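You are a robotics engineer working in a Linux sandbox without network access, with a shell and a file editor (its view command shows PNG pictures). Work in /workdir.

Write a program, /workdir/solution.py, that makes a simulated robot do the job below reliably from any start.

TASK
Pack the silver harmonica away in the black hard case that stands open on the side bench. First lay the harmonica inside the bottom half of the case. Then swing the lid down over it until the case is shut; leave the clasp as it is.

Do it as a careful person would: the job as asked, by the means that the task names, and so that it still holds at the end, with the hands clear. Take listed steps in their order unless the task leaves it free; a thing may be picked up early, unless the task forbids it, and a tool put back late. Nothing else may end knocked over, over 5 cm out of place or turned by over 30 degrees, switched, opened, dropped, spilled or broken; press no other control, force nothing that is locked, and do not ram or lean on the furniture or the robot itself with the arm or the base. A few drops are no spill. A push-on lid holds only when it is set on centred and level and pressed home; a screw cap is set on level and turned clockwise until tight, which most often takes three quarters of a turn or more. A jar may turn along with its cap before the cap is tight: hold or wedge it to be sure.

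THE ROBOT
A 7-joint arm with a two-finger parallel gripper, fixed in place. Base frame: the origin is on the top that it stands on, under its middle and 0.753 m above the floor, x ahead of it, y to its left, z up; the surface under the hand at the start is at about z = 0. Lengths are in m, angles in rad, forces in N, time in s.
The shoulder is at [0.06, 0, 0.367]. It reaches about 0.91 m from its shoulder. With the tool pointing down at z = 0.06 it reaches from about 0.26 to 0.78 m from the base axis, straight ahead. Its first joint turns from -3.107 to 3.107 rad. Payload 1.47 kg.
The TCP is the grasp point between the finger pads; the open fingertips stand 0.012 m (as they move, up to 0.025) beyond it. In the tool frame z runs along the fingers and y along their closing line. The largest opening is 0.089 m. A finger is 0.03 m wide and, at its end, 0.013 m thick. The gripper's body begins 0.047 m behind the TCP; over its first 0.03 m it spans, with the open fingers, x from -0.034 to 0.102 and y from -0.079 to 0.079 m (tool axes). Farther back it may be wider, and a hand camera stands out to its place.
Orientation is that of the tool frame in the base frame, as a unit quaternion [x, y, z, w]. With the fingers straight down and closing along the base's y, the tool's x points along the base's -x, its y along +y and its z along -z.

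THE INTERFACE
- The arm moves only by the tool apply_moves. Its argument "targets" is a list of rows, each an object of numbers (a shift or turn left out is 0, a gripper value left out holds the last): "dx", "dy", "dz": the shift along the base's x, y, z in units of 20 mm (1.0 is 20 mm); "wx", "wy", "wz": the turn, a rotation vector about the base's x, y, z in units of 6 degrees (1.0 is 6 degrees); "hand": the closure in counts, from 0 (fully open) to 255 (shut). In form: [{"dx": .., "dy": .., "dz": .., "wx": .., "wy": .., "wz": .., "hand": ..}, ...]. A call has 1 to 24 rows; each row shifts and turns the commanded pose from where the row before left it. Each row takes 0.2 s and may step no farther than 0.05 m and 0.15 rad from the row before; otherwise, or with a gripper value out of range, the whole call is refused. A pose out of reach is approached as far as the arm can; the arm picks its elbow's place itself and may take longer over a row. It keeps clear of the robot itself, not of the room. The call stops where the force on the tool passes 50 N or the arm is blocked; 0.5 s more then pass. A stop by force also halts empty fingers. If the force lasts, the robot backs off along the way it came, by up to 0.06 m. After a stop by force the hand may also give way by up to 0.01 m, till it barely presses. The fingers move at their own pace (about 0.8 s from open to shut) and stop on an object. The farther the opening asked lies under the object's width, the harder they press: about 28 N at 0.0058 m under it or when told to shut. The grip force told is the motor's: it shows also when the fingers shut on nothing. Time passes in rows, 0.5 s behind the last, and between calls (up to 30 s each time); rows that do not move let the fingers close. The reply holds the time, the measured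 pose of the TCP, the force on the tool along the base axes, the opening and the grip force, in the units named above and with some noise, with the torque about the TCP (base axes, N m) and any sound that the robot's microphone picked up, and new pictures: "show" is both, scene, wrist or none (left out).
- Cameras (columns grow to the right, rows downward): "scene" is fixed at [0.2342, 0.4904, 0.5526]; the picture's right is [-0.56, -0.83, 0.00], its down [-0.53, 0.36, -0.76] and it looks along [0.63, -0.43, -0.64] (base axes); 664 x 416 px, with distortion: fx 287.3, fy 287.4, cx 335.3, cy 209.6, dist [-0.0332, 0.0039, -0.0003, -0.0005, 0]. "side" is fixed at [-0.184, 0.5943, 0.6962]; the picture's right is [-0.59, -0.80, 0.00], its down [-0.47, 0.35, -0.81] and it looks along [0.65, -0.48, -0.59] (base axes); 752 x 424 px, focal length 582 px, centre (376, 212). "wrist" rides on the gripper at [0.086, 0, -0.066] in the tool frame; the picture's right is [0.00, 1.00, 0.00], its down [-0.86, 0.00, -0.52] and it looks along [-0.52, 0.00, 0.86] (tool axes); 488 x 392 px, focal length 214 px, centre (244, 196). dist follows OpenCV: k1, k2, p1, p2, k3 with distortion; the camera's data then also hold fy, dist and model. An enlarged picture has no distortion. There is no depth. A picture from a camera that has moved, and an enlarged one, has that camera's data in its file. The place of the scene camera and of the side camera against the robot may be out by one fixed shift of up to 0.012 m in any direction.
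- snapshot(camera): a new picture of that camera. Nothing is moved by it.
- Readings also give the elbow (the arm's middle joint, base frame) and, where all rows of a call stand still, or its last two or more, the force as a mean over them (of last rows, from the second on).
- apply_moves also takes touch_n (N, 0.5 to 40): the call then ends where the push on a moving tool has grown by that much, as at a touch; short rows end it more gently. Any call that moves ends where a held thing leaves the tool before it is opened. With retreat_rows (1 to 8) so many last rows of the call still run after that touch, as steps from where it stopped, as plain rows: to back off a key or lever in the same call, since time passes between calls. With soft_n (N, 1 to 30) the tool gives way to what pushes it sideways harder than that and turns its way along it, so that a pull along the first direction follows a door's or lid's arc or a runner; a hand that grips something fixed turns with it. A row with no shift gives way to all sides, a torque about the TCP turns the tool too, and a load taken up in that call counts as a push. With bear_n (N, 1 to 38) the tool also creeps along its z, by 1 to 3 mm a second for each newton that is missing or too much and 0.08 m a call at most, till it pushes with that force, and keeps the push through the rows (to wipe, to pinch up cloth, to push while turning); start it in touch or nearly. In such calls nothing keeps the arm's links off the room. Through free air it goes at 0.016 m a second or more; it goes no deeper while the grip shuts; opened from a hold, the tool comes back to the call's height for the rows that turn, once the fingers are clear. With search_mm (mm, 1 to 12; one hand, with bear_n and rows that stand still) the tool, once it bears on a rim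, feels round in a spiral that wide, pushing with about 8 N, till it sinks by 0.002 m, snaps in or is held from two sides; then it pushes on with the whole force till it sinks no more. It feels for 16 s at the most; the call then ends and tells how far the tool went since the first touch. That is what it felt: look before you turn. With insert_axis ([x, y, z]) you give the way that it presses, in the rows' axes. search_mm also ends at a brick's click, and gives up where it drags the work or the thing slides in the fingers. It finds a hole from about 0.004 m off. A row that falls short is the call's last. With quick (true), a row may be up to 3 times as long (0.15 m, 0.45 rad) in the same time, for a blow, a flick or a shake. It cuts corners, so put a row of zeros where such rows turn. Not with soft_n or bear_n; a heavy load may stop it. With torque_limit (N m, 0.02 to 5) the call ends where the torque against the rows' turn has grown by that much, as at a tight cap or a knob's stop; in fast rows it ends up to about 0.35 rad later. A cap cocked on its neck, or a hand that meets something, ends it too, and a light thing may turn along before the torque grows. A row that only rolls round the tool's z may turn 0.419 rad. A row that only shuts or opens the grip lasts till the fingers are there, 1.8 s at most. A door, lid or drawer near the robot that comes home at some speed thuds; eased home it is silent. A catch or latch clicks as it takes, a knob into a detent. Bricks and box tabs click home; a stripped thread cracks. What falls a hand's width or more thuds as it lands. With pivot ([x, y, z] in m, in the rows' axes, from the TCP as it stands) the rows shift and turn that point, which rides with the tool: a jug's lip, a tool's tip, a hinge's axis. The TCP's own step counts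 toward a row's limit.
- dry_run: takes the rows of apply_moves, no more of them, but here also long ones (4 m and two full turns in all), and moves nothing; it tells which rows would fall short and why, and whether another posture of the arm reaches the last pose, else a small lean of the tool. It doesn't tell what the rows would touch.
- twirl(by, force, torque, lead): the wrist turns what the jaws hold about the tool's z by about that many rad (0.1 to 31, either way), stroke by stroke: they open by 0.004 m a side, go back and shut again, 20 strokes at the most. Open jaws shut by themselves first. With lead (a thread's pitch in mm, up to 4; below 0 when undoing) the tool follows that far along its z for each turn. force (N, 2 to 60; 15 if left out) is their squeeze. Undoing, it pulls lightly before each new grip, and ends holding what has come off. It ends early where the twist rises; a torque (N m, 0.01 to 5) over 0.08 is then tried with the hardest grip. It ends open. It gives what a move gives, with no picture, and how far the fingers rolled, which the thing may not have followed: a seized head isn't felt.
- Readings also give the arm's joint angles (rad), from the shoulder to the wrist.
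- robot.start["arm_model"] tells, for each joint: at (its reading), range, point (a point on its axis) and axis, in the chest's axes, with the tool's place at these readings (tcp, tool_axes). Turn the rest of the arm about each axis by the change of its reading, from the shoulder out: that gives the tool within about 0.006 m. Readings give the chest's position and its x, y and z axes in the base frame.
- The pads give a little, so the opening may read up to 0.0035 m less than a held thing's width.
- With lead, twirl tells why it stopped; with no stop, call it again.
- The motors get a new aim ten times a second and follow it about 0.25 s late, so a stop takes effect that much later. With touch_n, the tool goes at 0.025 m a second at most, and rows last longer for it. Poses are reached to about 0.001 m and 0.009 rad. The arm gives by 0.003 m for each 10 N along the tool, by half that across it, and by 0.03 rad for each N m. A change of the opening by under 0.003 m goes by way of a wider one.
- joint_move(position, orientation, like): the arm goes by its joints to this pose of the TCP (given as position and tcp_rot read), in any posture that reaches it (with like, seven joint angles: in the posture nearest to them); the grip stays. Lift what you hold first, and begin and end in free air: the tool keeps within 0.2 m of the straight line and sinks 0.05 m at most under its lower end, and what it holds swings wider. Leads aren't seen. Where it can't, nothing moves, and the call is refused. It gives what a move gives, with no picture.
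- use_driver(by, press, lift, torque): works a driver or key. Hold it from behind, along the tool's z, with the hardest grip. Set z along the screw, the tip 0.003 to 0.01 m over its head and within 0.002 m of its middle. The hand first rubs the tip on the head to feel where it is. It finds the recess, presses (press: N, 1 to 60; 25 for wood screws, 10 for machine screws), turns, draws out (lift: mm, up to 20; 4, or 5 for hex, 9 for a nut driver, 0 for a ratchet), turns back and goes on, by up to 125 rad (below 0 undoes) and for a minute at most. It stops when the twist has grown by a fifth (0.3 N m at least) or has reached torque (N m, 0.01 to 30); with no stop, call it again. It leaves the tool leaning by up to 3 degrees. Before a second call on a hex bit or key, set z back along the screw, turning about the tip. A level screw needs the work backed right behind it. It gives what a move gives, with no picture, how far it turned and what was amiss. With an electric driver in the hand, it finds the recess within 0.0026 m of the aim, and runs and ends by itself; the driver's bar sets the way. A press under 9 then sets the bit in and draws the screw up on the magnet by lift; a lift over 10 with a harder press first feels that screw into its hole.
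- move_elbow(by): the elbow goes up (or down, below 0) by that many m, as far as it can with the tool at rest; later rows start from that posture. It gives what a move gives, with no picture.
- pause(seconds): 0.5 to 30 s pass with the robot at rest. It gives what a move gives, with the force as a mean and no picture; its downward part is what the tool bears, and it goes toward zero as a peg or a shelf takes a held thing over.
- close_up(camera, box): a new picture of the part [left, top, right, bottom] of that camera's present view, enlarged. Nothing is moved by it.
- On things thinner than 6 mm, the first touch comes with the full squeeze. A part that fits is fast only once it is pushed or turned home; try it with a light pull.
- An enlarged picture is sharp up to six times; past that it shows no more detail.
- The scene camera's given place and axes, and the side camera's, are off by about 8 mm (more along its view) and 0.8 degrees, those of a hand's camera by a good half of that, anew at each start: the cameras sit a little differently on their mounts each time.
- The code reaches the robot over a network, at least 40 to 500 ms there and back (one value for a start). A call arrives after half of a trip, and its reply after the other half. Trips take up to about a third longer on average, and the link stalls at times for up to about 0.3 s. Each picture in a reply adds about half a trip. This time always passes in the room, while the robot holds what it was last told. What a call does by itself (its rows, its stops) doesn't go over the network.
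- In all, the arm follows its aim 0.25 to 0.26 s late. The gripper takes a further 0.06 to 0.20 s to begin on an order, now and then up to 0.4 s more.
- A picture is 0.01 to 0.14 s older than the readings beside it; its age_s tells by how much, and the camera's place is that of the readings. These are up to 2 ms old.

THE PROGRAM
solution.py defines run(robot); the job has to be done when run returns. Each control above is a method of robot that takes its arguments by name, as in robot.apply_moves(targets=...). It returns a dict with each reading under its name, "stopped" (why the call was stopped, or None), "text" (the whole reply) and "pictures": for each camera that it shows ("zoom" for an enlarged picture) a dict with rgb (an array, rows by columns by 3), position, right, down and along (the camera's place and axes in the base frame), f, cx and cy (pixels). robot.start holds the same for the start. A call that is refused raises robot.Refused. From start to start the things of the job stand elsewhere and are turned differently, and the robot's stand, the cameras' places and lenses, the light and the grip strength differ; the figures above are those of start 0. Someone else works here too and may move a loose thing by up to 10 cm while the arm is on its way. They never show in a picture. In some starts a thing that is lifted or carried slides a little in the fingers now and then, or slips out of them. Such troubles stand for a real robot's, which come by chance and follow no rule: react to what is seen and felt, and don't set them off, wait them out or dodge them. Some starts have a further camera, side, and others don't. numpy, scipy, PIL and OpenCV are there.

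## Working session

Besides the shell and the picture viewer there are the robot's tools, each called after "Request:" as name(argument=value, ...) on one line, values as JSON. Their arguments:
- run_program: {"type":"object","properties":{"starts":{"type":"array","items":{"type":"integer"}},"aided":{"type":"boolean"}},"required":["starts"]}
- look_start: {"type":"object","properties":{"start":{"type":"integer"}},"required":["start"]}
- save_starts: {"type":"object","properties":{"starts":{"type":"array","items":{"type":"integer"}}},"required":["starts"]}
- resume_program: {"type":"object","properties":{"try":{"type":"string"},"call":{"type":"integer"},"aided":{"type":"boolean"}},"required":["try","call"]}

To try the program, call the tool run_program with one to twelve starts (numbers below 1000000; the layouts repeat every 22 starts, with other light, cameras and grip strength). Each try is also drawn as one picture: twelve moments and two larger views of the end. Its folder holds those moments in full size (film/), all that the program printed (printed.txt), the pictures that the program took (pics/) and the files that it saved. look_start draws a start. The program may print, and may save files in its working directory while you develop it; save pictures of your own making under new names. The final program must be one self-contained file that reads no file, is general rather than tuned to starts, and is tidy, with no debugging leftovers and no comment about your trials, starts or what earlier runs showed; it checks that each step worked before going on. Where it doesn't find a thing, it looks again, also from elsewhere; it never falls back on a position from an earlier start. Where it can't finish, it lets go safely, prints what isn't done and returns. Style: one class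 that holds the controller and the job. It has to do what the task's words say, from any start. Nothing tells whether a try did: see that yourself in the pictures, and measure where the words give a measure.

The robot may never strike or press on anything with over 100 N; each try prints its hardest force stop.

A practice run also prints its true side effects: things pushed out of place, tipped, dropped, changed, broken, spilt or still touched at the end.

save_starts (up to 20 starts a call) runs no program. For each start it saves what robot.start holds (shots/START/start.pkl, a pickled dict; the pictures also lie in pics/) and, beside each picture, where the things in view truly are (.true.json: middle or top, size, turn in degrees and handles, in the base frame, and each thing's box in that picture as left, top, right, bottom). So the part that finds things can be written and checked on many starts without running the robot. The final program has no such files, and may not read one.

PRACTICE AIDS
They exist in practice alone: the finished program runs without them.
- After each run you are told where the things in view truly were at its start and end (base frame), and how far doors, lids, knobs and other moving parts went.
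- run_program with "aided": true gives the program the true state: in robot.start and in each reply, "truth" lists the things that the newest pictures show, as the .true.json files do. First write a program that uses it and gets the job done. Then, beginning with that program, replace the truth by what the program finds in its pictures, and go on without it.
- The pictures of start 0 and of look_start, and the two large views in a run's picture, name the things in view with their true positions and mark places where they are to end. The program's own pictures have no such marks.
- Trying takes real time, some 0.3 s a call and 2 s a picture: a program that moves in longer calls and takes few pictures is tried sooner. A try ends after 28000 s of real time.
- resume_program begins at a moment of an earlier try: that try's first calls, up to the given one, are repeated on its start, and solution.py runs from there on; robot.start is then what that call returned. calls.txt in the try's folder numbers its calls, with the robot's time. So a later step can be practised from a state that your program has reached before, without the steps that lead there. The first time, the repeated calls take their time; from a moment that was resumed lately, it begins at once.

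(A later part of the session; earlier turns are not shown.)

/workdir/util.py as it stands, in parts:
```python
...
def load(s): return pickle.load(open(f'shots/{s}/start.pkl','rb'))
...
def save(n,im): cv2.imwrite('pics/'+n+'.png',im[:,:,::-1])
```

```bash
cd /workdir && ls && cat head.py && cat arm.py
```

```text
arm.py
dev_aided.py
dev_truth.py
ev.py
head.py
job.py
kin.py
o1
o2
offl.py
pics
reach.py
runs
shots
solution.py
start0
tab.py
util.py
"""Lay the harmonica in the open hard case and swing the lid shut."""
import itertools

import cv2
import numpy as np
from scipy import ndimage, optimize
from scipy.spatial.transform import Rotation

UP = np.array([0.0, 0.0, 1.0])

# The things of the job (m). A case is (x, y, heading of the hinge, lid angle);
# a harmonica is (x, y, heading, width, height, level that it rests on).
HARMONICA = (0.102, 0.028, 0.021)
CASE_HALF = (0.079, 0.076)
CASE_RIM = 0.020
CASE_FLOOR = 0.0065
HINGE = 0.082
LID_DEPTH = 0.028
CLUTTER = 0.045

# The robot: its plate (middle, half size), and the hand as balls (x, y, z, radius) in the tool frame.
PLATE = (np.array([0.0, 0.04, 0.085]), np.array([0.135, 0.172, 0.015]))
MAX_OPENING = 0.089
FINGERTIP = 0.025
END_GRIP = 0.04
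HAND_BALLS = np.array(
    [(0, side * y, z, r) for side in (-1, 1)
     for y, z, r in ((0.072, -0.068, 0.018), (0.05, -0.05, 0.017), (0.02, -0.078, 0.037), (0.018, -0.12, 0.04))]
    + [(0, 0, -0.165, 0.055), (0, 0, -0.21, 0.052), (0, 0, -0.26, 0.055),
       (-0.038, 0, -0.09, 0.022), (-0.038, 0, -0.112, 0.022), (0.087, 0, -0.07, 0.022), (0.06, 0, -0.1, 0.018)])
CAMERA = np.array([0.086, 0.0, -0.066])
CAMERA_AIM = np.array([-0.33, 0.0, 0.944])


def heading(angle):
    return np.array([np.cos(angle), np.sin(angle), 0.0])


def wrap(angle):
    return (angle + np.pi) % (2 * np.pi) - np.pi


def turn(vector):
    return Rotation.from_rotvec(vector).as_matrix()


def frame(axes, origin):
    pose = np.eye(4)
    pose[:3, :3], pose[:3, 3] = axes, origin
    return pose


def shifted(pose, shift):
    return frame(pose[:3, :3], pose[:3, 3] + shift)


def placed(pose, points):
    """Points of a frame (or of a stack of frames) in the base frame."""
    return points @ np.swapaxes(pose[..., :3, :3], -1, -2) + pose[..., None, :3, 3]


def hand_axes(yaw, pitch=0.0):
    """Fingers down with the camera side toward yaw; pitch swings the fingers toward that side."""
    return turn(UP * yaw) @ turn([0, -pitch, 0]) @ np.diag([1.0, -1.0, -1.0])


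def glide(start, end, steps, spin=None):
    """Even steps from one pose to another; spin is the turn about the vertical, which may exceed a half turn."""
    spin = 0.0 if spin is None else spin
    rest = Rotation.from_matrix(turn(-UP * spin) @ end[:3, :3] @ start[:3, :3].T).as_rotvec()
    share = np.arange(1, steps + 1)[:, None] / steps
    poses = np.tile(np.eye(4), (steps, 1, 1))
    poses[:, :3, :3] = turn(share * UP * spin) @ turn(share * rest) @ start[:3, :3]
    poses[:, :3, 3] = start[:3, 3] + share * (end[:3, 3] - start[:3, 3])
    return poses


def box_distance(points, middle, half):
    out = np.abs(points - middle) - half
    return np.linalg.norm(np.maximum(out, 0), axis=-1) + np.minimum(out.max(axis=-1), 0)


def case_frame(case):
    """Origin under the middle of the bottom half, x toward the hinge."""
    return frame(turn(UP * case[2]), [case[0], case[1], 0.0])


def lid_frame(case):
    """Origin on the hinge; the lid lies along -x and bulges along z."""
    return case_frame(case) @ frame(turn([0, case[3], 0]), [HINGE, 0.0, CASE_RIM])


def lid_distance(case, points):
    """About how far points lie outside the lid."""
    along, aside, deep = np.moveaxis(placed(np.linalg.inv(lid_frame(case)), points), -1, 0)
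    across = np.cbrt(np.abs((along + HINGE + 0.002) * CASE_HALF[1] / (HINGE + 0.002)) ** 3 + np.abs(aside) ** 3)
    out = np.stack([across - CASE_HALF[1], np.abs(deep - LID_DEPTH / 2) - LID_DEPTH / 2], -1)
    return np.linalg.norm(np.maximum(out, 0), axis=-1) + np.minimum(out.max(axis=-1), 0)


def harmonica_frame(harmonica):
    x, y, yaw, _, height, level = harmonica
    return frame(turn(UP * yaw), [x, y, level + height / 2])


class HarmonicaPacker:
    """The arm's controller and the job that it does."""

    def __init__(self, robot):
        self.robot = robot
        self.state = robot.start
        self.model = {key: np.array(value) for key, value in robot.start["arm_model"].items()}
        self.chest = np.array(robot.start["chest position"])
        self.shoulder = self.chest + self.model["point"][0]
        self.has_side = "side" in robot.start["pictures"]
        self.case = None
        self.harmonica = None

    # ---- The arm's model ----

    def forward(self, joints):
        """Tool poses, joint points and joint axes for a stack of joint angles."""
        axes = np.tile(np.eye(3), (len(joints), 1, 1))
        shift = np.zeros((len(joints), 3))
        points, directions = [], []
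        for index, change in enumerate((joints - self.model["at"]).T):
            point = axes @ self.model["point"][index] + shift
            direction = axes @ self.model["axis"][index]
            step = turn(direction * change[:, None])
            axes, shift = step @ axes, np.einsum("nij,nj->ni", step, shift - point) + point
            points.append(point + self.chest)
            directions.append(direction)
        tool = np.tile(np.eye(4), (len(joints), 1, 1))
        tool[:, :3, :3] = axes @ self.model["tool_axes"].T
        tool[:, :3, 3] = axes @ self.model["tcp"] + shift + self.chest
        return tool, np.stack(points, 1), np.stack(directions, 1)

    def inverse(self, poses, seeds=None, rounds=40):
        """Elbow-up joint angles for a stack of poses, and whether each is reached with room to spare."""
        low, high = self.model["range"].T + [[0.08], [-0.08]]
        low[3] = 0.47
        if seeds is None:
            out = poses[:, :3, 3] - self.shoulder
            joints = np.tile([0.0, 0.3, 0.0, 1.7, 0.0, 1.1, 0.0], (len(poses), 1))
            joints[:, 0] = np.arctan2(out[:, 1], out[:, 0])
            joints[:, 6] = wrap(joints[:, 0] - np.arctan2(poses[:, 1, 0], poses[:, 0, 0]))
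        else:
            joints = seeds.copy()
        for count in range(rounds + 1):
            tool, points, directions = self.forward(joints)
            twist = Rotation.from_matrix(poses[:, :3, :3] @ np.swapaxes(tool[:, :3, :3], 1, 2)).as_rotvec()
            error = np.hstack([poses[:, :3, 3] - tool[:, :3, 3], 0.3 * twist])
            if count == rounds:
                break
            rates = np.concatenate([np.cross(directions, tool[:, None, :3, 3] - points), 0.3 * directions], 2)
            pull = -0.3 * joints * [0, 0, 1, 0, 0.1, 0, 0] * (count < rounds - 2)
            need = error - np.einsum("njk,nj->nk", rates, pull)
            normal = np.swapaxes(rates, 1, 2) @ rates + 1e-4 * np.eye(6)
            step = pull + (rates @ np.linalg.solve(normal, need[..., None]))[..., 0]
            joints += step / np.maximum(1, np.abs(step).max(1, keepdims=True) / 0.4)
            joints[:, :6] = np.clip(joints[:, :6], low[:6], high[:6])
        if seeds is None:
            joints[:, 6] = wrap(joints[:, 6])
        return joints, (np.linalg.norm(error, axis=1) < 0.002) & (np.abs(joints[:, 6]) < high[6])

    def balls(self, joints, opening, load=None):
        """The arm, the hand, the fingers and a load (given in the tool frame) as balls: centres and radii."""
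        tool, points, _ = self.forward(joints)
        fingers = [(0, side * (opening / 2 + 0.004), z, 0.015) for side in (-1, 1) for z in (-0.03, -0.01, 0.012)]
        hand = np.vstack([HAND_BALLS, fingers])
        if load is not None:
            along = placed(load, np.outer(np.linspace(-0.04, 0.04, 4), [1, 0, 0]))
            hand = np.vstack([hand, np.c_[along, np.full(4, 0.018)]])
        share = np.linspace(0, 1, 6)[:, None]
        links = [points[:, None, a] + share * (points[:, None, b] - points[:, None, a]) for a, b in ((1, 3), (3, 5))]
        return np.concatenate(links + [placed(tool, hand[:, :3])], 1), np.r_[np.full(12, 0.065), hand[:, 3]]

    def clearance(self, joints, opening, load=None, lid=True):
        """The least gap between the robot and the lid, its own plate and column, and what lies on the bench."""
        centres, radii = self.balls(joints, opening, load)
        gaps = box_distance(centres, *PLATE) - radii
        column = np.r_[self.shoulder[:2], 0.25]
        gaps[:, 12:] = np.minimum(gaps, box_distance(centres, column, [0.0, 0.0, 0.15]) - radii - 0.075)[:, 12:]
        body = 12 + len(HAND_BALLS)
        gaps[:, :body] = np.minimum(gaps, centres[..., 2] - radii - CASE_RIM)[:, :body]
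        if lid and self.case is not None:
            gaps = np.minimum(gaps, lid_distance(self.case, centres) - radii)
        return gaps.min(1)

    def trace(self, paths, seeds, opening, load=None, lid=True):
        """Follow a stack of paths in the model.

        Gives the least gap on each (-1 if out of reach), how awkward it is, and the first and last joint angles.
        """
        paths = np.asarray(paths)
        if seeds is not None:
            seeds = np.broadcast_to(seeds, (len(paths), 7))
        joints, reached = self.inverse(paths[:, 0], seeds)
        first = joints.copy()
        gaps = np.where(reached, self.clearance(joints, opening, load, lid), -1.0)
        strain = self.strain(joints)
        for index in range(1, paths.shape[1]):
            alive = np.flatnonzero(gaps > 0)
            if len(alive):
                joints[alive], reached = self.inverse(paths[alive, index], joints[alive], rounds=7)
                here = self.clearance(joints[alive], opening, load, lid)
                gaps[alive] = np.minimum(gaps[alive], np.where(reached, here, -1.0))
                strain = np.maximum(strain, self.strain(joints))
        return gaps, strain, first, joints

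    @staticmethod
    def strain(joints):
        """A cost for postures with the elbow aside, the arm folded or stretched, or the wrist wound up."""
        _, back, aside, bend, twist, _, roll = joints.T
        return (2 * np.abs(aside) + 0.3 * np.abs(twist) + 0.05 * np.abs(roll) + 2 * np.maximum(np.abs(roll) - 2.8, 0)
                + 3 * np.maximum(bend - 2.8, 0) + 2 * np.maximum(0.9 - bend, 0) + np.maximum(-0.5 - back, 0))

    @staticmethod
    def tightness(gaps, wanted=0.025):
        return 100 * np.maximum(wanted - gaps, 0)

    def ranked(self, gaps, costs, wanted=0.025, least=0.008):
        """Indices of the usable choices, best first; a gap under the wanted one costs extra."""
        return [index for index in np.argsort(costs + self.tightness(gaps, wanted)) if gaps[index] >= least]

    # ---- Moving ----

    @property
    def tool(self):
        return frame(Rotation.from_quat(self.state["tcp_rot"]).as_matrix(), self.state["position"])

    @property
    def joints(self):
        return np.array(self.state["joint angles"])

    def rows(self, poses, stride=None):
        """Rows that lead through the poses, cut into steps no longer than stride if that is given."""
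        rows, last = [], self.tool
        for pose in poses:
            shift = pose[:3, 3] - last[:3, 3]
            twist = Rotation.from_matrix(pose[:3, :3] @ last[:3, :3].T).as_rotvec()
            steps = 1 if stride is None else int(max(np.linalg.norm(shift) / stride, np.linalg.norm(twist) / 0.12)) + 1
            values = np.r_[shift / 0.02, np.degrees(twist) / 6] / steps
            rows += [dict(zip(("dx", "dy", "dz", "wx", "wy", "wz"), values.tolist()))] * steps
            last = pose
        return rows

    def move(self, poses, stride=0.03, **options):
        """Go through the poses and come to rest; False if the arm stopped or fell short."""
        rows = self.rows(poses, stride) + [{"dz": 0.0}] * 2
        for first in range(0, len(rows), 24):
            self.state = self.robot.apply_moves(targets=rows[first:first + 24], **options)
            if self.state["stopped"]:
                return False
        return np.linalg.norm(self.tool[:3, 3] - poses[-1][:3, 3]) < 0.008

    def can_follow(self, poses):
        return "fall short:" not in self.robot.dry_run(targets=self.rows(poses))["text"]

    def set_opening(self, opening):
        counts = float(np.clip(255 * (1 - opening / MAX_OPENING), 0, 255))
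        self.state = self.robot.apply_moves(targets=[{"hand": counts}] * 3)

    def rise(self, height):
        """Take the hand up to this height by a way that keeps clear of the lid."""
        tool = self.tool
        if tool[2, 3] >= height - 0.01:
            return
        outward = (tool[:3, 3] - self.shoulder) * [1, 1, 0]
        ways = [0 * UP, -0.2 * outward, 0.4 * outward, -0.15 * tool[:3, 2] * [1, 1, 0]]
        paths = [glide(tool, shifted(tool, way + UP * (height - tool[2, 3])), 8) for way in ways]
        gaps = self.trace(paths, self.joints, self.state["grip_width"])[0]
        best = np.argmax(np.minimum(gaps, 0.02) - 0.001 * np.arange(len(ways)))
        self.move(paths[best][-1:])

    def travel(self, pose, joints):
        """Go to a pose in the given posture, by way of a height that clears the lid; False if refused."""
        self.rise(0.27)
        try:
            self.state = self.robot.joint_move(
                position=pose[:3, 3].tolist(), orientation=Rotation.from_matrix(pose[:3, :3]).as_quat().tolist(),
                like=joints.tolist())
        except self.robot.Refused:
            return False
        return not self.state["stopped"] and self.move([pose])

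    # ---- Planning ----

    def plan_views(self, target, distance):
        """Poses and postures, best first, from which the hand's camera sees the target past the lid."""
        azimuth = np.arctan2(*(target - self.shoulder)[1::-1])
        poses, costs = [], []
        for swing, pitch in itertools.product(np.radians(range(-150, 151, 30)), np.radians(range(-10, 61, 10))):
            axes = hand_axes(azimuth + swing, pitch)
            sight = axes @ CAMERA_AIM
            back = max(distance, (0.26 + (axes @ CAMERA)[2] - target[2]) / -sight[2])
            eye = target - back * sight
            hidden = 0.0
            if self.case is not None:
                hidden = max(0.0, 0.075 - lid_distance(self.case, np.linspace(target, eye, 20)).min())
            poses.append(frame(axes, eye - axes @ CAMERA))
            costs.append(0.15 * abs(swing) + 0.3 * abs(pitch) + 2 * np.arccos(-sight[2]) ** 2 + 20 * hidden)
        gaps, strain, joints, _ = self.trace(np.array(poses)[:, None], None, MAX_OPENING)
        return [(poses[index], joints[index]) for index in self.ranked(gaps, costs + strain, 0.05, 0.03)]

    def grasp_pose(self, harmonica, flip, pitch, offset, skew):
        """The hand across the harmonica, offset along it, with the fingertips just over what it rests on."""
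        x, y, yaw, _, _, level = harmonica
        axes = hand_axes(yaw + flip + skew, pitch)
        origin = np.array([x, y, 0.0]) + offset * heading(yaw + flip) - 0.018 * axes[:, 2]
        origin[2] = level + 0.003 + FINGERTIP * np.cos(pitch) + 0.015 * abs(np.sin(pitch))
        return frame(axes, origin)

    def load_pose(self, harmonica, grasp, flip, offset, skew):
        """The harmonica in the tool frame, once the closing fingers have squared it up."""
        body = harmonica_frame(harmonica)
        yaw = harmonica[2] + flip
        middle = body[:3, 3] + offset * (heading(yaw) - heading(yaw + skew))
        return np.linalg.inv(grasp) @ frame(turn(UP * (yaw + skew)), middle)

    @staticmethod
    def grasp_opening(harmonica, skew):
        return min(MAX_OPENING, (harmonica[3] + 0.03 * abs(np.sin(skew))) / np.cos(skew) + 0.024)

    def plan_grasps(self, harmonica):
        """Grasps, best first, that the arm reaches from above and that let it lay the harmonica in the case."""
        body = (0, -0.012, 0.012, -0.024, 0.024, -0.034, 0.034)
        tiers = [(body, (-skew, skew) if skew else (0,)) for skew in (0, 20, 35, 50)]
        for offsets, skews in tiers + [((-0.042, -0.05), (0, -20, 20)), ((-0.042, -0.05), (-35, 35, -50, 50))]:
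            choices = list(itertools.product((0.0, np.pi), np.radians(range(-20, 56, 5)), offsets, np.radians(skews)))
            grasps = [self.grasp_pose(harmonica, *choice) for choice in choices]
            paths = [glide(shifted(grasp, UP * (0.31 - grasp[2, 3])), grasp, 8) for grasp in grasps]
            gaps, strain, first, _ = self.trace(paths, None, self.grasp_opening(harmonica, choices[-1][3]))
            costs = strain + [2 * abs(pitch) + 30 * abs(offset) for _, pitch, offset, _ in choices]
            totals, laying = {}, {}
            for index in self.ranked(gaps, costs):
                flip, pitch, offset, skew = choices[index]
                if abs(offset) > END_GRIP:
                    totals[index] = costs[index]
                elif (flip, pitch) not in laying and len(laying) < 10:
                    load = self.load_pose(harmonica, grasps[index], flip, offset, skew)
                    laying[flip, pitch] = self.plan_places(load, harmonica[4])
                    if laying[flip, pitch]:
                        totals[index] = costs[index] + self.tightness(gaps[index]) + laying[flip, pitch][0][1]
            for index in sorted(totals, key=totals.get):
                yield choices[index], paths[index][0], first[index]

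    def plan_places(self, load, height):
        """Tool poses and their costs, best first, that lay the load down near the middle of the case."""
        poses, costs = [], []
        for yaw, (back, aside), roll in itertools.product(
                np.radians(range(0, 360, 15)), ((0, 0), (0.01, 0), (0.02, 0), (0.008, 0.01), (0.008, -0.01)),
                (0, -0.17, 0.17)):
            middle = [-back, aside, CASE_FLOOR + height / 2 + 0.018 * abs(roll)]
            spot = frame(turn(UP * yaw) @ turn([roll, 0, 0]), middle)
            room = self.room_in_case(spot)
            if room > 0.008:
                poses.append(case_frame(self.case) @ spot @ np.linalg.inv(load))
                costs.append(10 * np.hypot(back, aside) + 60 * max(0.018 - room, 0) + 4 * abs(roll))
        gaps, strain, _, _ = self.trace([[pose, shifted(pose, 0.05 * UP)] for pose in poses], None, 0.045)
        costs += strain
        return [(poses[index], costs[index] + self.tightness(gaps[index])) for index in self.ranked(gaps, costs)]

    @staticmethod
    def room_in_case(spot):
        """The least gap between the case's wall and a harmonica whose frame is given in the case frame."""
        corners = placed(spot, np.array([(a, b, 0) for a in (-0.5, 0.5) for b in (-0.5, 0.5)]) * HARMONICA)
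        inner = np.array(CASE_HALF) - 0.006
        return (1 - (np.abs(corners[:, :2] / inner) ** 3).sum(1).max() ** (1 / 3)) * inner.min()

    def plan_carries(self, start, joints, load, places):
        """Paths, best first, that take the load to one of the places, low over the bench and round the lid."""
        detours = [[]] + [[(ahead, side * aside) for ahead, aside in corners] for side in (-1, 1) for corners in (
            [(-0.03, 0.15)], [(0.05, 0.2)], [(0.17, 0.19), (0.02, 0.17)], [(0.2, 0.23), (0.0, 0.21)])]
        share = np.linspace(0, 1, 17)
        middle = (start @ load)[:3, 3]
        near = lid_distance(self.case, middle + np.array([[0, 0, 0.08], [0.001, 0, 0.08], [0, 0.001, 0.08]]))
        away = np.r_[near[1:] - near[0], 0] / 0.001 * np.clip(0.1 - near[0], 0, 0.03)
        paths, costs = [], []
        for (place, cost), detour, lift in itertools.product(places, detours, (0.05, 0.12, 0.21)):
            corners = placed(case_frame(self.case), np.array([(*corner, 0) for corner in detour]).reshape(-1, 3))
            corners = np.vstack([start[:3, 3] + away, corners, place[:3, 3]])[:, :2]
            run = np.r_[0, np.cumsum(np.linalg.norm(np.diff(corners, axis=0), axis=1) + 1e-6)]
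            track = np.c_[np.interp(share * run[-1], run, corners[:, 0]), np.interp(share * run[-1], run, corners[:, 1])]
            level = max(start[2, 3] + lift, place[2, 3] + 0.04)
            spin = Rotation.from_matrix(place[:3, :3] @ start[:3, :3].T).as_rotvec()[2]
            for whole, order in itertools.product((spin, spin - np.copysign(2 * np.pi, spin)), (0, 1, 2)):
                turns = np.vstack([[start], glide(start, place, 48, whole)])
                progress = (np.minimum(1.6 * share, 1), share, np.maximum(1.6 * share - 0.6, 0))[order]
                across = turns[np.round(48 * progress).astype(int)]
                across[:, :2, 3], across[:, 2, 3] = track, level
                path = np.vstack([glide(start, across[0], 3)[:-1], across, glide(across[-1], place, 3)])
                paths.append(path)
                costs.append(cost + 8 * lift + 2 * run[-1] + 0.15 * abs(whole) + self.hazard(path, load))
        order = np.argsort(costs)
        for first in range(0, len(order), 400):
            batch = order[first:first + 400]
            gaps, strain, _, _ = self.trace(np.array(paths)[batch, :-1], joints, HARMONICA[1], load)
            totals = np.array(costs)[batch] + strain
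            yield from (paths[batch[index]] for index in self.ranked(gaps, totals)[:6])

    def plan_swings(self):
        """Paths and first postures, best first, on which the shut fingertips push the lid down from behind."""
        opened = self.case[3]
        base = case_frame(self.case)
        angles = np.linspace(opened + 0.42, 0.27, 14)
        paths, costs = [], []
        outward = np.arctan2(*(base[:3, 3] - self.shoulder)[1::-1])
        for yaw, lean, aside, radius in itertools.product(
                np.radians(range(0, 360, 30)), np.radians([0, 12, 24, 36]), (0, -0.025, 0.025), (0.14, 0.125)):
            axes = turn(lean * heading(outward + np.pi / 2)) @ hand_axes(self.case[2] + yaw)
            tips = np.c_[HINGE - radius * np.cos(angles), np.full(14, aside), CASE_RIM + radius * np.sin(angles)]
            path = [frame(axes, tip - FINGERTIP * axes[:, 2]) for tip in placed(base, tips)]
            entry = glide(shifted(path[0], UP * (0.32 - path[0][2, 3])), path[0], 4)
            paths.append(np.vstack([entry, path[1:], [shifted(path[-1], -0.02 * UP)]]))
            costs.append(2 * lean + 20 * abs(aside) + 10 * (0.14 - radius) + 0.1 * abs(np.sin(2 * yaw)))
        paths = np.array(paths)
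        entry_gaps, entry_strain, first, behind = self.trace(paths[:, :4], None, 0.0)
        gaps, strain, _, _ = self.trace(paths[:, 4:], behind, 0.0, lid=False)
        costs += np.maximum(entry_strain, strain)
        usable = self.ranked(np.minimum(entry_gaps + 0.008, gaps), costs, least=0.012)
        return [(paths[index], first[index]) for index in usable]
```

```bash
cd /workdir && cat job.py && cat dev_aided.py && cat dev_truth.py && cat util.py tab.py ev.py
```

```text
    # ---- The job ----

    def holding(self):
        return 0.015 < self.state["grip_width"] < 0.036 and self.state["finger_force"] > 5

    def pick(self):
        """Grip the harmonica and give the path to the case; None where it has to be looked for again."""
        for choice, top, posture in self.plan_grasps(self.harmonica):
            flip, _, offset, skew = choice
            grasp = self.grasp_pose(self.harmonica, *choice)
            load = self.load_pose(self.harmonica, grasp, flip, offset, skew)
            joints = self.trace([glide(top, grasp, 8)], posture, 0.0)[3][0]
            if abs(offset) < END_GRIP:
                places = self.plan_places(load, self.harmonica[4])[:8]
                if next(self.plan_carries(grasp, joints, load, places), None) is None:
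                    continue
            if self.travel(top, posture) and self.can_follow([grasp]):
                break
        else:
            raise RuntimeError("no grasp of the harmonica is within reach")
        self.set_opening(self.grasp_opening(self.harmonica, skew))
        planned = self.harmonica
        for height in (0.13, 0.04):
            self.move([shifted(grasp, height * UP)])
            if not self.watch_harmonica(planned):
                return None
            grasp = self.grasp_pose(self.harmonica, *choice)
        self.move([shifted(grasp, 0.03 * UP)])
        if not self.move([grasp], stride=0.005, touch_n=5):
            if self.tool[2, 3] > grasp[2, 3] + 0.006:
                return None
            self.move([shifted(self.tool, 0.002 * UP)])
        self.set_opening(0.0)
        if not self.holding():
            return None
        if abs(offset) > END_GRIP:
            inward = (self.shoulder - self.tool[:3, 3]) * [1, 1, 0]
            self.move([shifted(self.tool, 0.06 * inward / np.linalg.norm(inward))], stride=0.004, touch_n=12)
            return None
        return self.load_pose(self.harmonica, self.tool, flip, offset, skew)

    def lay_down(self, load):
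        """Carry the harmonica into the case and let go of it there; False if it was lost on the way."""
        places = self.plan_places(load, self.harmonica[4])[:8]
        carries = self.plan_carries(self.tool, self.joints, load, places)
        path = next((path for path in carries if self.can_follow(path)), None)
        if path is None:
            return False
        for part in (path[:3], path[3:11], path[11:-3]):
            self.move(part, stride=0.02)
            self.glance()
            if not self.holding():
                return False
        place = path[-1]
        self.move([shifted(place, 0.02 * UP)], stride=0.01, touch_n=4)
        self.move([shifted(place, -0.006 * UP)], stride=0.002, touch_n=3)
        self.set_opening(0.045)
        self.move([shifted(self.tool, 0.05 * UP)], stride=0.015)
        return True

    def swing_lid(self):
        """Push the lid down from behind and ease it home; gives the height at which the fingertips bore on it."""
        self.set_opening(0.0)
        for path, posture in self.plan_swings():
            if self.travel(path[0], posture) and self.can_follow(path[1:]):
                break
        else:
            raise RuntimeError("the back of the lid is out of reach")
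        self.move(path[1:4])
        self.glance()
        self.move(path[4:-1], stride=0.01)
        self.move(path[-1:], stride=0.0008, touch_n=4)
        height = placed(self.tool, FINGERTIP * UP[None])[0, 2]
        self.move([shifted(self.tool, 0.04 * UP)], stride=0.015)
        return height

    def pack(self):
        self.find_case()
        for _ in range(6):
            self.find_harmonica()
            if self.is_inside(self.harmonica):
                break
            load = self.pick()
            if load is None or not self.lay_down(load):
                self.set_opening(0.05)
        else:
            raise RuntimeError("the harmonica is not in the case, and the lid is still open")
        print('height', self.swing_lid())
        self.rise(0.27)

    def is_inside(self, harmonica):
        return self.room_in_case(np.linalg.inv(case_frame(self.case)) @ harmonica_frame(harmonica)) > -0.002


import pickle
_f=open('trace.txt','w',buffering=1)
def trace_print(*a): print(*a,file=_f)
class Spy:
    def __init__(s,r):
        s.r=r;s.start=r.start;s.Refused=r.Refused;s.T={};s.log=[];s.n=0;s.tag='start';s.last=r.start;s.note('start',r.start,{})
    def note(s,name,st,k):
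        for t in st.get('truth') or []:
            if t['name'] in('harmonica','hard case','hard case lid'):
                s.T[t['name']]=t
        if 'position' in st: s.last=st
        if st.get('pictures'):
            s.log.append(dict(tag=s.tag,n=s.n,call=name,T=dict(s.T),seen=[t['name'] for t in st.get('truth') or []],pictures={c:{a:b for a,b in p.items() if a!='rgb'} for c,p in st['pictures'].items()},state={a:s.last[a] for a in('position','tcp_rot','joint angles','grip_width')}))
        if name in('close_up','snapshot'): return
        if name=='dry_run': trace_print(s.n,'  dry',st['text'][:150]);return
        extra=[l[:60] for l in st['text'].split('\n') if l.startswith(('heard','stopped','out of'))]
        h=s.T.get('harmonica');c=s.T.get('hard case')
        trace_print(s.n,s.tag,name[:5],'t%.0f'%st['clock'],st['position'],'F',st['contact_force'],'w',st['grip_width'],np.round(st['joint angles'],1).tolist(),*extra,*(['H',h['centre'],h['yaw'],h['tilt']] if h else []),*(['C',c['centre'][:2],c['yaw'],s.T['hard case lid']['now']] if c else []))
    def __getattr__(s,name):
        def f(**k):
            s.n+=1
            try: st=getattr(s.r,name)(**k)
            except s.Refused as e: trace_print(s.n,name,'REFUSED',e);raise
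            s.note(name,st,k);return st
        return f
def tcase(T):
    c=np.array(T['hard case']['centre']);l=T['hard case lid'];p=np.array(l['pivot']);yaw=np.radians(T['hard case']['yaw']+90)
    m=(p+c+0.0865*heading(yaw))/2-HINGE*heading(yaw)
    return np.array([m[0],m[1],yaw,np.radians(l['now'])])
def tharm(T):
    h=T['harmonica'];side=h['tilt']>45
    return np.array([*h['centre'][:2],np.radians(h['yaw']),.021 if side else .028,.028 if side else .021,max(0,h['foot_top_z'][0])])
class Aided(HarmonicaPacker):
    def hazard(s,p,l): return 0
    def snap(s,tag,cams):
        old=s.robot.tag;s.robot.tag=tag
        for c in cams:
            if c!='side' or s.has_side: s.robot.snapshot(camera=c)
        s.robot.tag=old
    def view(s,target,d,tag,cams=('wrist',)):
        for pose,q in s.plan_views(np.array(target),d)[:4]:
            if s.travel(pose,q): break
        s.snap(tag,cams)
    def find_case(s):
        s.case=tcase(s.robot.T)
        az=np.arctan2(s.case[1],s.case[0]-.06)
        axes=hand_axes(az,np.radians(40));p=frame(axes,s.shoulder*[1,1,0]+.5*heading(az)+.6*UP-axes@CAMERA)
        s.travel(p,s.inverse(p[None])[0][0]);s.snap('survey',['wrist','scene','side'])
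        s.view([*s.case[:2],.03],.4,'case')
    def find_harmonica(s):
        s.set_opening(MAX_OPENING)
        s.harmonica=tharm(s.robot.T)
        s.view([*s.harmonica[:2],.02],.4 if s.is_inside(s.harmonica) else .3,'harm')
        s.harmonica=tharm(s.robot.T);s.case=tcase(s.robot.T)
    def watch_harmonica(s,planned):
        s.snap('watch',['wrist']);h=tharm(s.robot.T)
        s.harmonica=h
        return np.linalg.norm(h[:2]-planned[:2])<.015
    def glance(s): s.snap('glance',['wrist'])
def run(robot):
    spy=Spy(robot);P=Aided(spy)
    try:
        P.pack();P.set_opening(MAX_OPENING);P.view([*P.case[:2],.03],.35,'shut',['wrist','scene','side'])
    except RuntimeError as e: print('FAIL',e)
    finally: pickle.dump(spy.log,open('log.pkl','wb'))
import json,glob,pickle,numpy as np,cv2
from tab import truth
def load(s): return pickle.load(open(f'shots/{s}/start.pkl','rb'))
def loadpic(f):
    p=json.load(open(f+'.json')); p={k:(np.array(v) if isinstance(v,list) else v) for k,v in p.items()}
    p['rgb']=cv2.imread(f+'.png')[:,:,::-1].copy(); return p
def proj(p,P):
    q=np.asarray(P,float)-p['position']; z=q@p['along']; z=np.where(z>0.02,z,np.nan)
    x=q@p['right']/z; y=q@p['down']/z
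    if p.get('dist') is not None:
        k1,k2,p1,p2,k3=p['dist']; r=x*x+y*y; g=1+k1*r+k2*r*r+k3*r**3
        x,y=x*g+2*p1*x*y+p2*(r+2*x*x),y*g+p1*(r+2*y*y)+2*p2*x*y
    return np.stack([x*p['f']+p['cx'],y*p.get('fy',p['f'])+p['cy']],-1)
def rect(p,c,half,res,z,yaw=0):
    a=np.arange(-half,half,res); U,V=np.meshgrid(a,-a)
    X=c[0]+U*np.cos(yaw)-V*np.sin(yaw);Y=c[1]+U*np.sin(yaw)+V*np.cos(yaw)
    uv=np.nan_to_num(proj(p,np.stack([X,Y,X*0+z],-1)),nan=-9).astype(np.float32)-0.5
    return cv2.remap(p['rgb'],uv[...,0],uv[...,1],cv2.INTER_LINEAR)
def gam(im,g=.6): return ((im/255.)**g*255).astype(np.uint8)
def save(n,im): cv2.imwrite('pics/'+n+'.png',im[:,:,::-1])
import json,glob,pickle,numpy as np
def truth(s):
    d={}
    for f in glob.glob(f'shots/{s}/pics/*.true.json'):
        for t in json.load(open(f))['things']: d[t['name']]=t
    return d
if __name__=='__main__':
  for s in range(40):
    d=truth(s); st=pickle.load(open(f'shots/{s}/start.pkl','rb'))
    h=d.get('harmonica'); c=d['hard case']; l=d['hard case lid']
    print(s,'H',h and (h['centre'],h['size'],h['yaw']),'C',c['centre'],c['size'],c['yaw'],'L',l['pivot'],l['axis'],l['now'],l['shut_open'],l['handles'],'tcp',st['position'])
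  for s in range(22): print(s,[k for k in truth(s)])
import sys,re,numpy as np
for d in sys.argv[1:]:
    print('==',d); ph=pp=pc=None
    for l in open(d+'/trace.txt'):
        m=re.search(r't(\d+) (\[.*?\]) F (\[.*?\]) w (\S+) (\[.*?\])(.*?)H (\[.*?\]) (\S+) (\S+) C (\[.*?\]) (\S+) (\S+)',l)
        if not m:
            if 'in reach' not in l: print('  ',l.strip()[:170])
            continue
        p=np.array(eval(m[2]));w=float(m[4]);h=np.array(eval(m[7]));c=(m[10],m[11]);held=.015<w<.036
        why=[]
        if ph is not None:
            if held and pheld and abs(np.linalg.norm(h-p)-np.linalg.norm(ph-pp))>.002: why.append('SLIDE')
            if not held and not pheld and np.linalg.norm(h-ph)>.003: why.append('MOVED from %s tcp was %s'%(ph,pp))
            if pheld and not held: why.append('released')
            if held and not pheld: why.append('gripped')
            if c!=pc: why.append('CASE')
        x=m[6].strip()
        if x and not ('changed by' in x or 'the force on the tool ch' in x) or 'heard' in x: why.append(x)
        if why: print('  ',l.split()[0],'t'+m[1],p.round(3),'w',w,'H',h,m[8],m[9],'lid',m[12],*why)
        ph,pp,pc,pheld=h,p,c,held
```

```bash
cd /workdir && ls runs runs/006_start1 runs/006_start1/pics | head -100 && python3 -c "
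import pickle
L=pickle.load(open('runs/006_start1/log.pkl','rb'))
for e in L: print(e['tag'],e['n'],e['call'],list(e['pictures']))
print(L[0]['pictures'])
print(L[0]['T'])
"; cat runs/006_start1/pics/000_scene.json
```

```text
runs:
003_start0
004_start0
005_start0
005_start16
005_start17
006_start1
006_start10
006_start12
006_start14
006_start15
006_start17
006_start2
006_start3
006_start5
006_start6
006_start7
006_start8

runs/006_start1:
calls.txt
film
film.png
log.pkl
pics
printed.txt
solution.py
trace.txt

runs/006_start1/pics:
000_scene.json
000_scene.png
000_side.json
000_side.png
000_wrist.json
000_wrist.png
003_wrist.json
003_wrist.png
004_scene.json
004_scene.png
005_side.json
005_side.png
008_wrist.json
008_wrist.png
013_wrist.json
013_wrist.png
020_wrist.json
020_wrist.png
023_wrist.json
023_wrist.png
030_wrist.json
030_wrist.png
033_wrist.json
033_wrist.png
040_wrist.json
040_wrist.png
047_wrist.json
047_wrist.png
050_wrist.json
050_wrist.png
057_wrist.json
057_wrist.png
059_wrist.json
059_wrist.png
067_wrist.json
067_wrist.png
074_wrist.json
074_wrist.png
077_wrist.json
077_wrist.png
084_wrist.json
084_wrist.png
086_wrist.json
086_wrist.png
089_wrist.json
089_wrist.png
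100_wrist.json
100_wrist.png
107_wrist.json
107_wrist.png
118_wrist.json
118_wrist.png
119_scene.json
119_scene.png
120_side.json
120_side.png
start 0 start ['scene', 'wrist', 'side']
survey 3 snapshot ['wrist']
survey 4 snapshot ['scene']
survey 5 snapshot ['side']
case 8 snapshot ['wrist']
harm 12 snapshot ['wrist']
watch 18 snapshot ['wrist']
watch 20 snapshot ['wrist']
glance 26 snapshot ['wrist']
glance 28 snapshot ['wrist']
harm 34 snapshot ['wrist']
watch 40 snapshot ['wrist']
watch 42 snapshot ['wrist']
glance 48 snapshot ['wrist']
glance 50 snapshot ['wrist']
harm 56 snapshot ['wrist']
watch 62 snapshot ['wrist']
watch 64 snapshot ['wrist']
glance 70 snapshot ['wrist']
glance 72 snapshot ['wrist']
glance 74 snapshot ['wrist']
harm 83 snapshot ['wrist']
glance 89 snapshot ['wrist']
shut 98 snapshot ['wrist']
shut 99 snapshot ['scene']
shut 100 snapshot ['side']
{'scene': {'position': array([0.395 , 0.6353, 0.5507]), 'right': array([-0.9469,  0.3215,  0.    ]), 'down': array([ 0.2326,  0.6853, -0.6901]), 'along': array([-0.2219, -0.6535, -0.7237]), 'f': 253.5, 'cx': 335.3, 'cy': 209.6, 'fy': 253.6, 'dist': array([-0.0332,  0.0039, -0.0003, -0.0005,  0.    ]), 'model': 'radial', 'age_s': 0.133}, 'wrist': {'position': array([0.0328, 0.5026, 0.4722]), 'right': array([5.e-04, 1.e+00, 8.e-04]), 'down': array([ 8.546e-01, -8.000e-04,  5.193e-01]), 'along': array([ 5.193e-01,  4.000e-04, -8.546e-01]), 'f': 214.4, 'cx': 244.0, 'cy': 196.0, 'age_s': 0.119}, 'side': {'position': array([0.9618, 0.4202, 0.6489]), 'right': array([-0.0769,  0.997 ,  0.    ]), 'down': array([ 0.586 ,  0.0452, -0.809 ]), 'along': array([-0.8066, -0.0622, -0.5878]), 'f': 439.2, 'cx': 376.0, 'cy': 212.0, 'age_s': 0.121}}
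{'harmonica': {'name': 'harmonica', 'centre': [0.526, 0.54, 0.011], 'size': [0.102, 0.028, 0.021], 'yaw': -138.0, 'tilt': 0, 'foot_top_z': [0.0, 0.021]}, 'hard case': {'name': 'hard case', 'centre': [0.198, 0.343, 0.01], 'size': [0.152, 0.172, 0.02], 'yaw': 52.0, 'tilt': 0, 'foot_top_z': [0.0, 0.02]}, 'hard case lid': {'name': 'hard case lid', 'centre': [0.118, 0.404, 0.103], 'handles': [[0.125, 0.4, 0.184]], 'moves': 'turns', 'axis': [-0.61, -0.79, 0.0], 'pivot': [0.13, 0.396, 0.02], 'now': 90.0, 'shut_open': [0.0, 110.0]}}
{"position": [0.395, 0.6353, 0.5507], "right": [-0.9469, 0.3215, 0.0], "down": [0.2326, 0.6853, -0.6901], "along": [-0.2219, -0.6535, -0.7237], "f": 253.5, "cx": 335.3, "cy": 209.6, "fy": 253.6, "dist": [-0.0332, 0.0039, -0.0003, -0.0005, 0], "model": "radial", "age_s": 0.133}
```

View /workdir/start0/pics/000_scene.png

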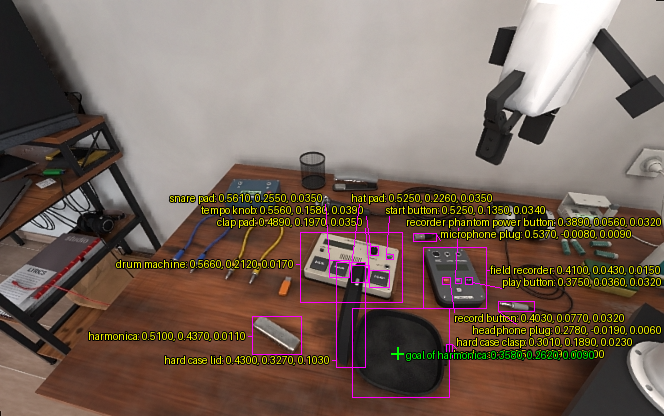

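```bash
cd /workdir && cat > mont.py <<'E'
import sys
from util import *
def mont(ims,cols,name,scale=1):
    h=max(i.shape[0] for i in ims);w=max(i.shape[1] for i in ims)
    rows=-(-len(ims)//cols);M=np.zeros((rows*h,cols*w,3),np.uint8)
    for k,i in enumerate(ims): M[k//cols*h:k//cols*h+i.shape[0],k%cols*w:k%cols*w+i.shape[1]]=i
    if scale!=1: M=cv2.resize(M,None,fx=scale,fy=scale,interpolation=cv2.INTER_AREA if scale<1 else cv2.INTER_CUBIC)
    save(name,M)
def lab(im,t):
    im=np.ascontiguousarray(im).copy();cv2.putText(im,str(t),(4,16),0,.55,(0,255,0),1);return im
E
python3 -c "
from mont import *
mont([lab(load(s)['pictures']['scene']['rgb'],s) for s in range(1,13)],3,'m1')
"
```

```text
(no output)
```

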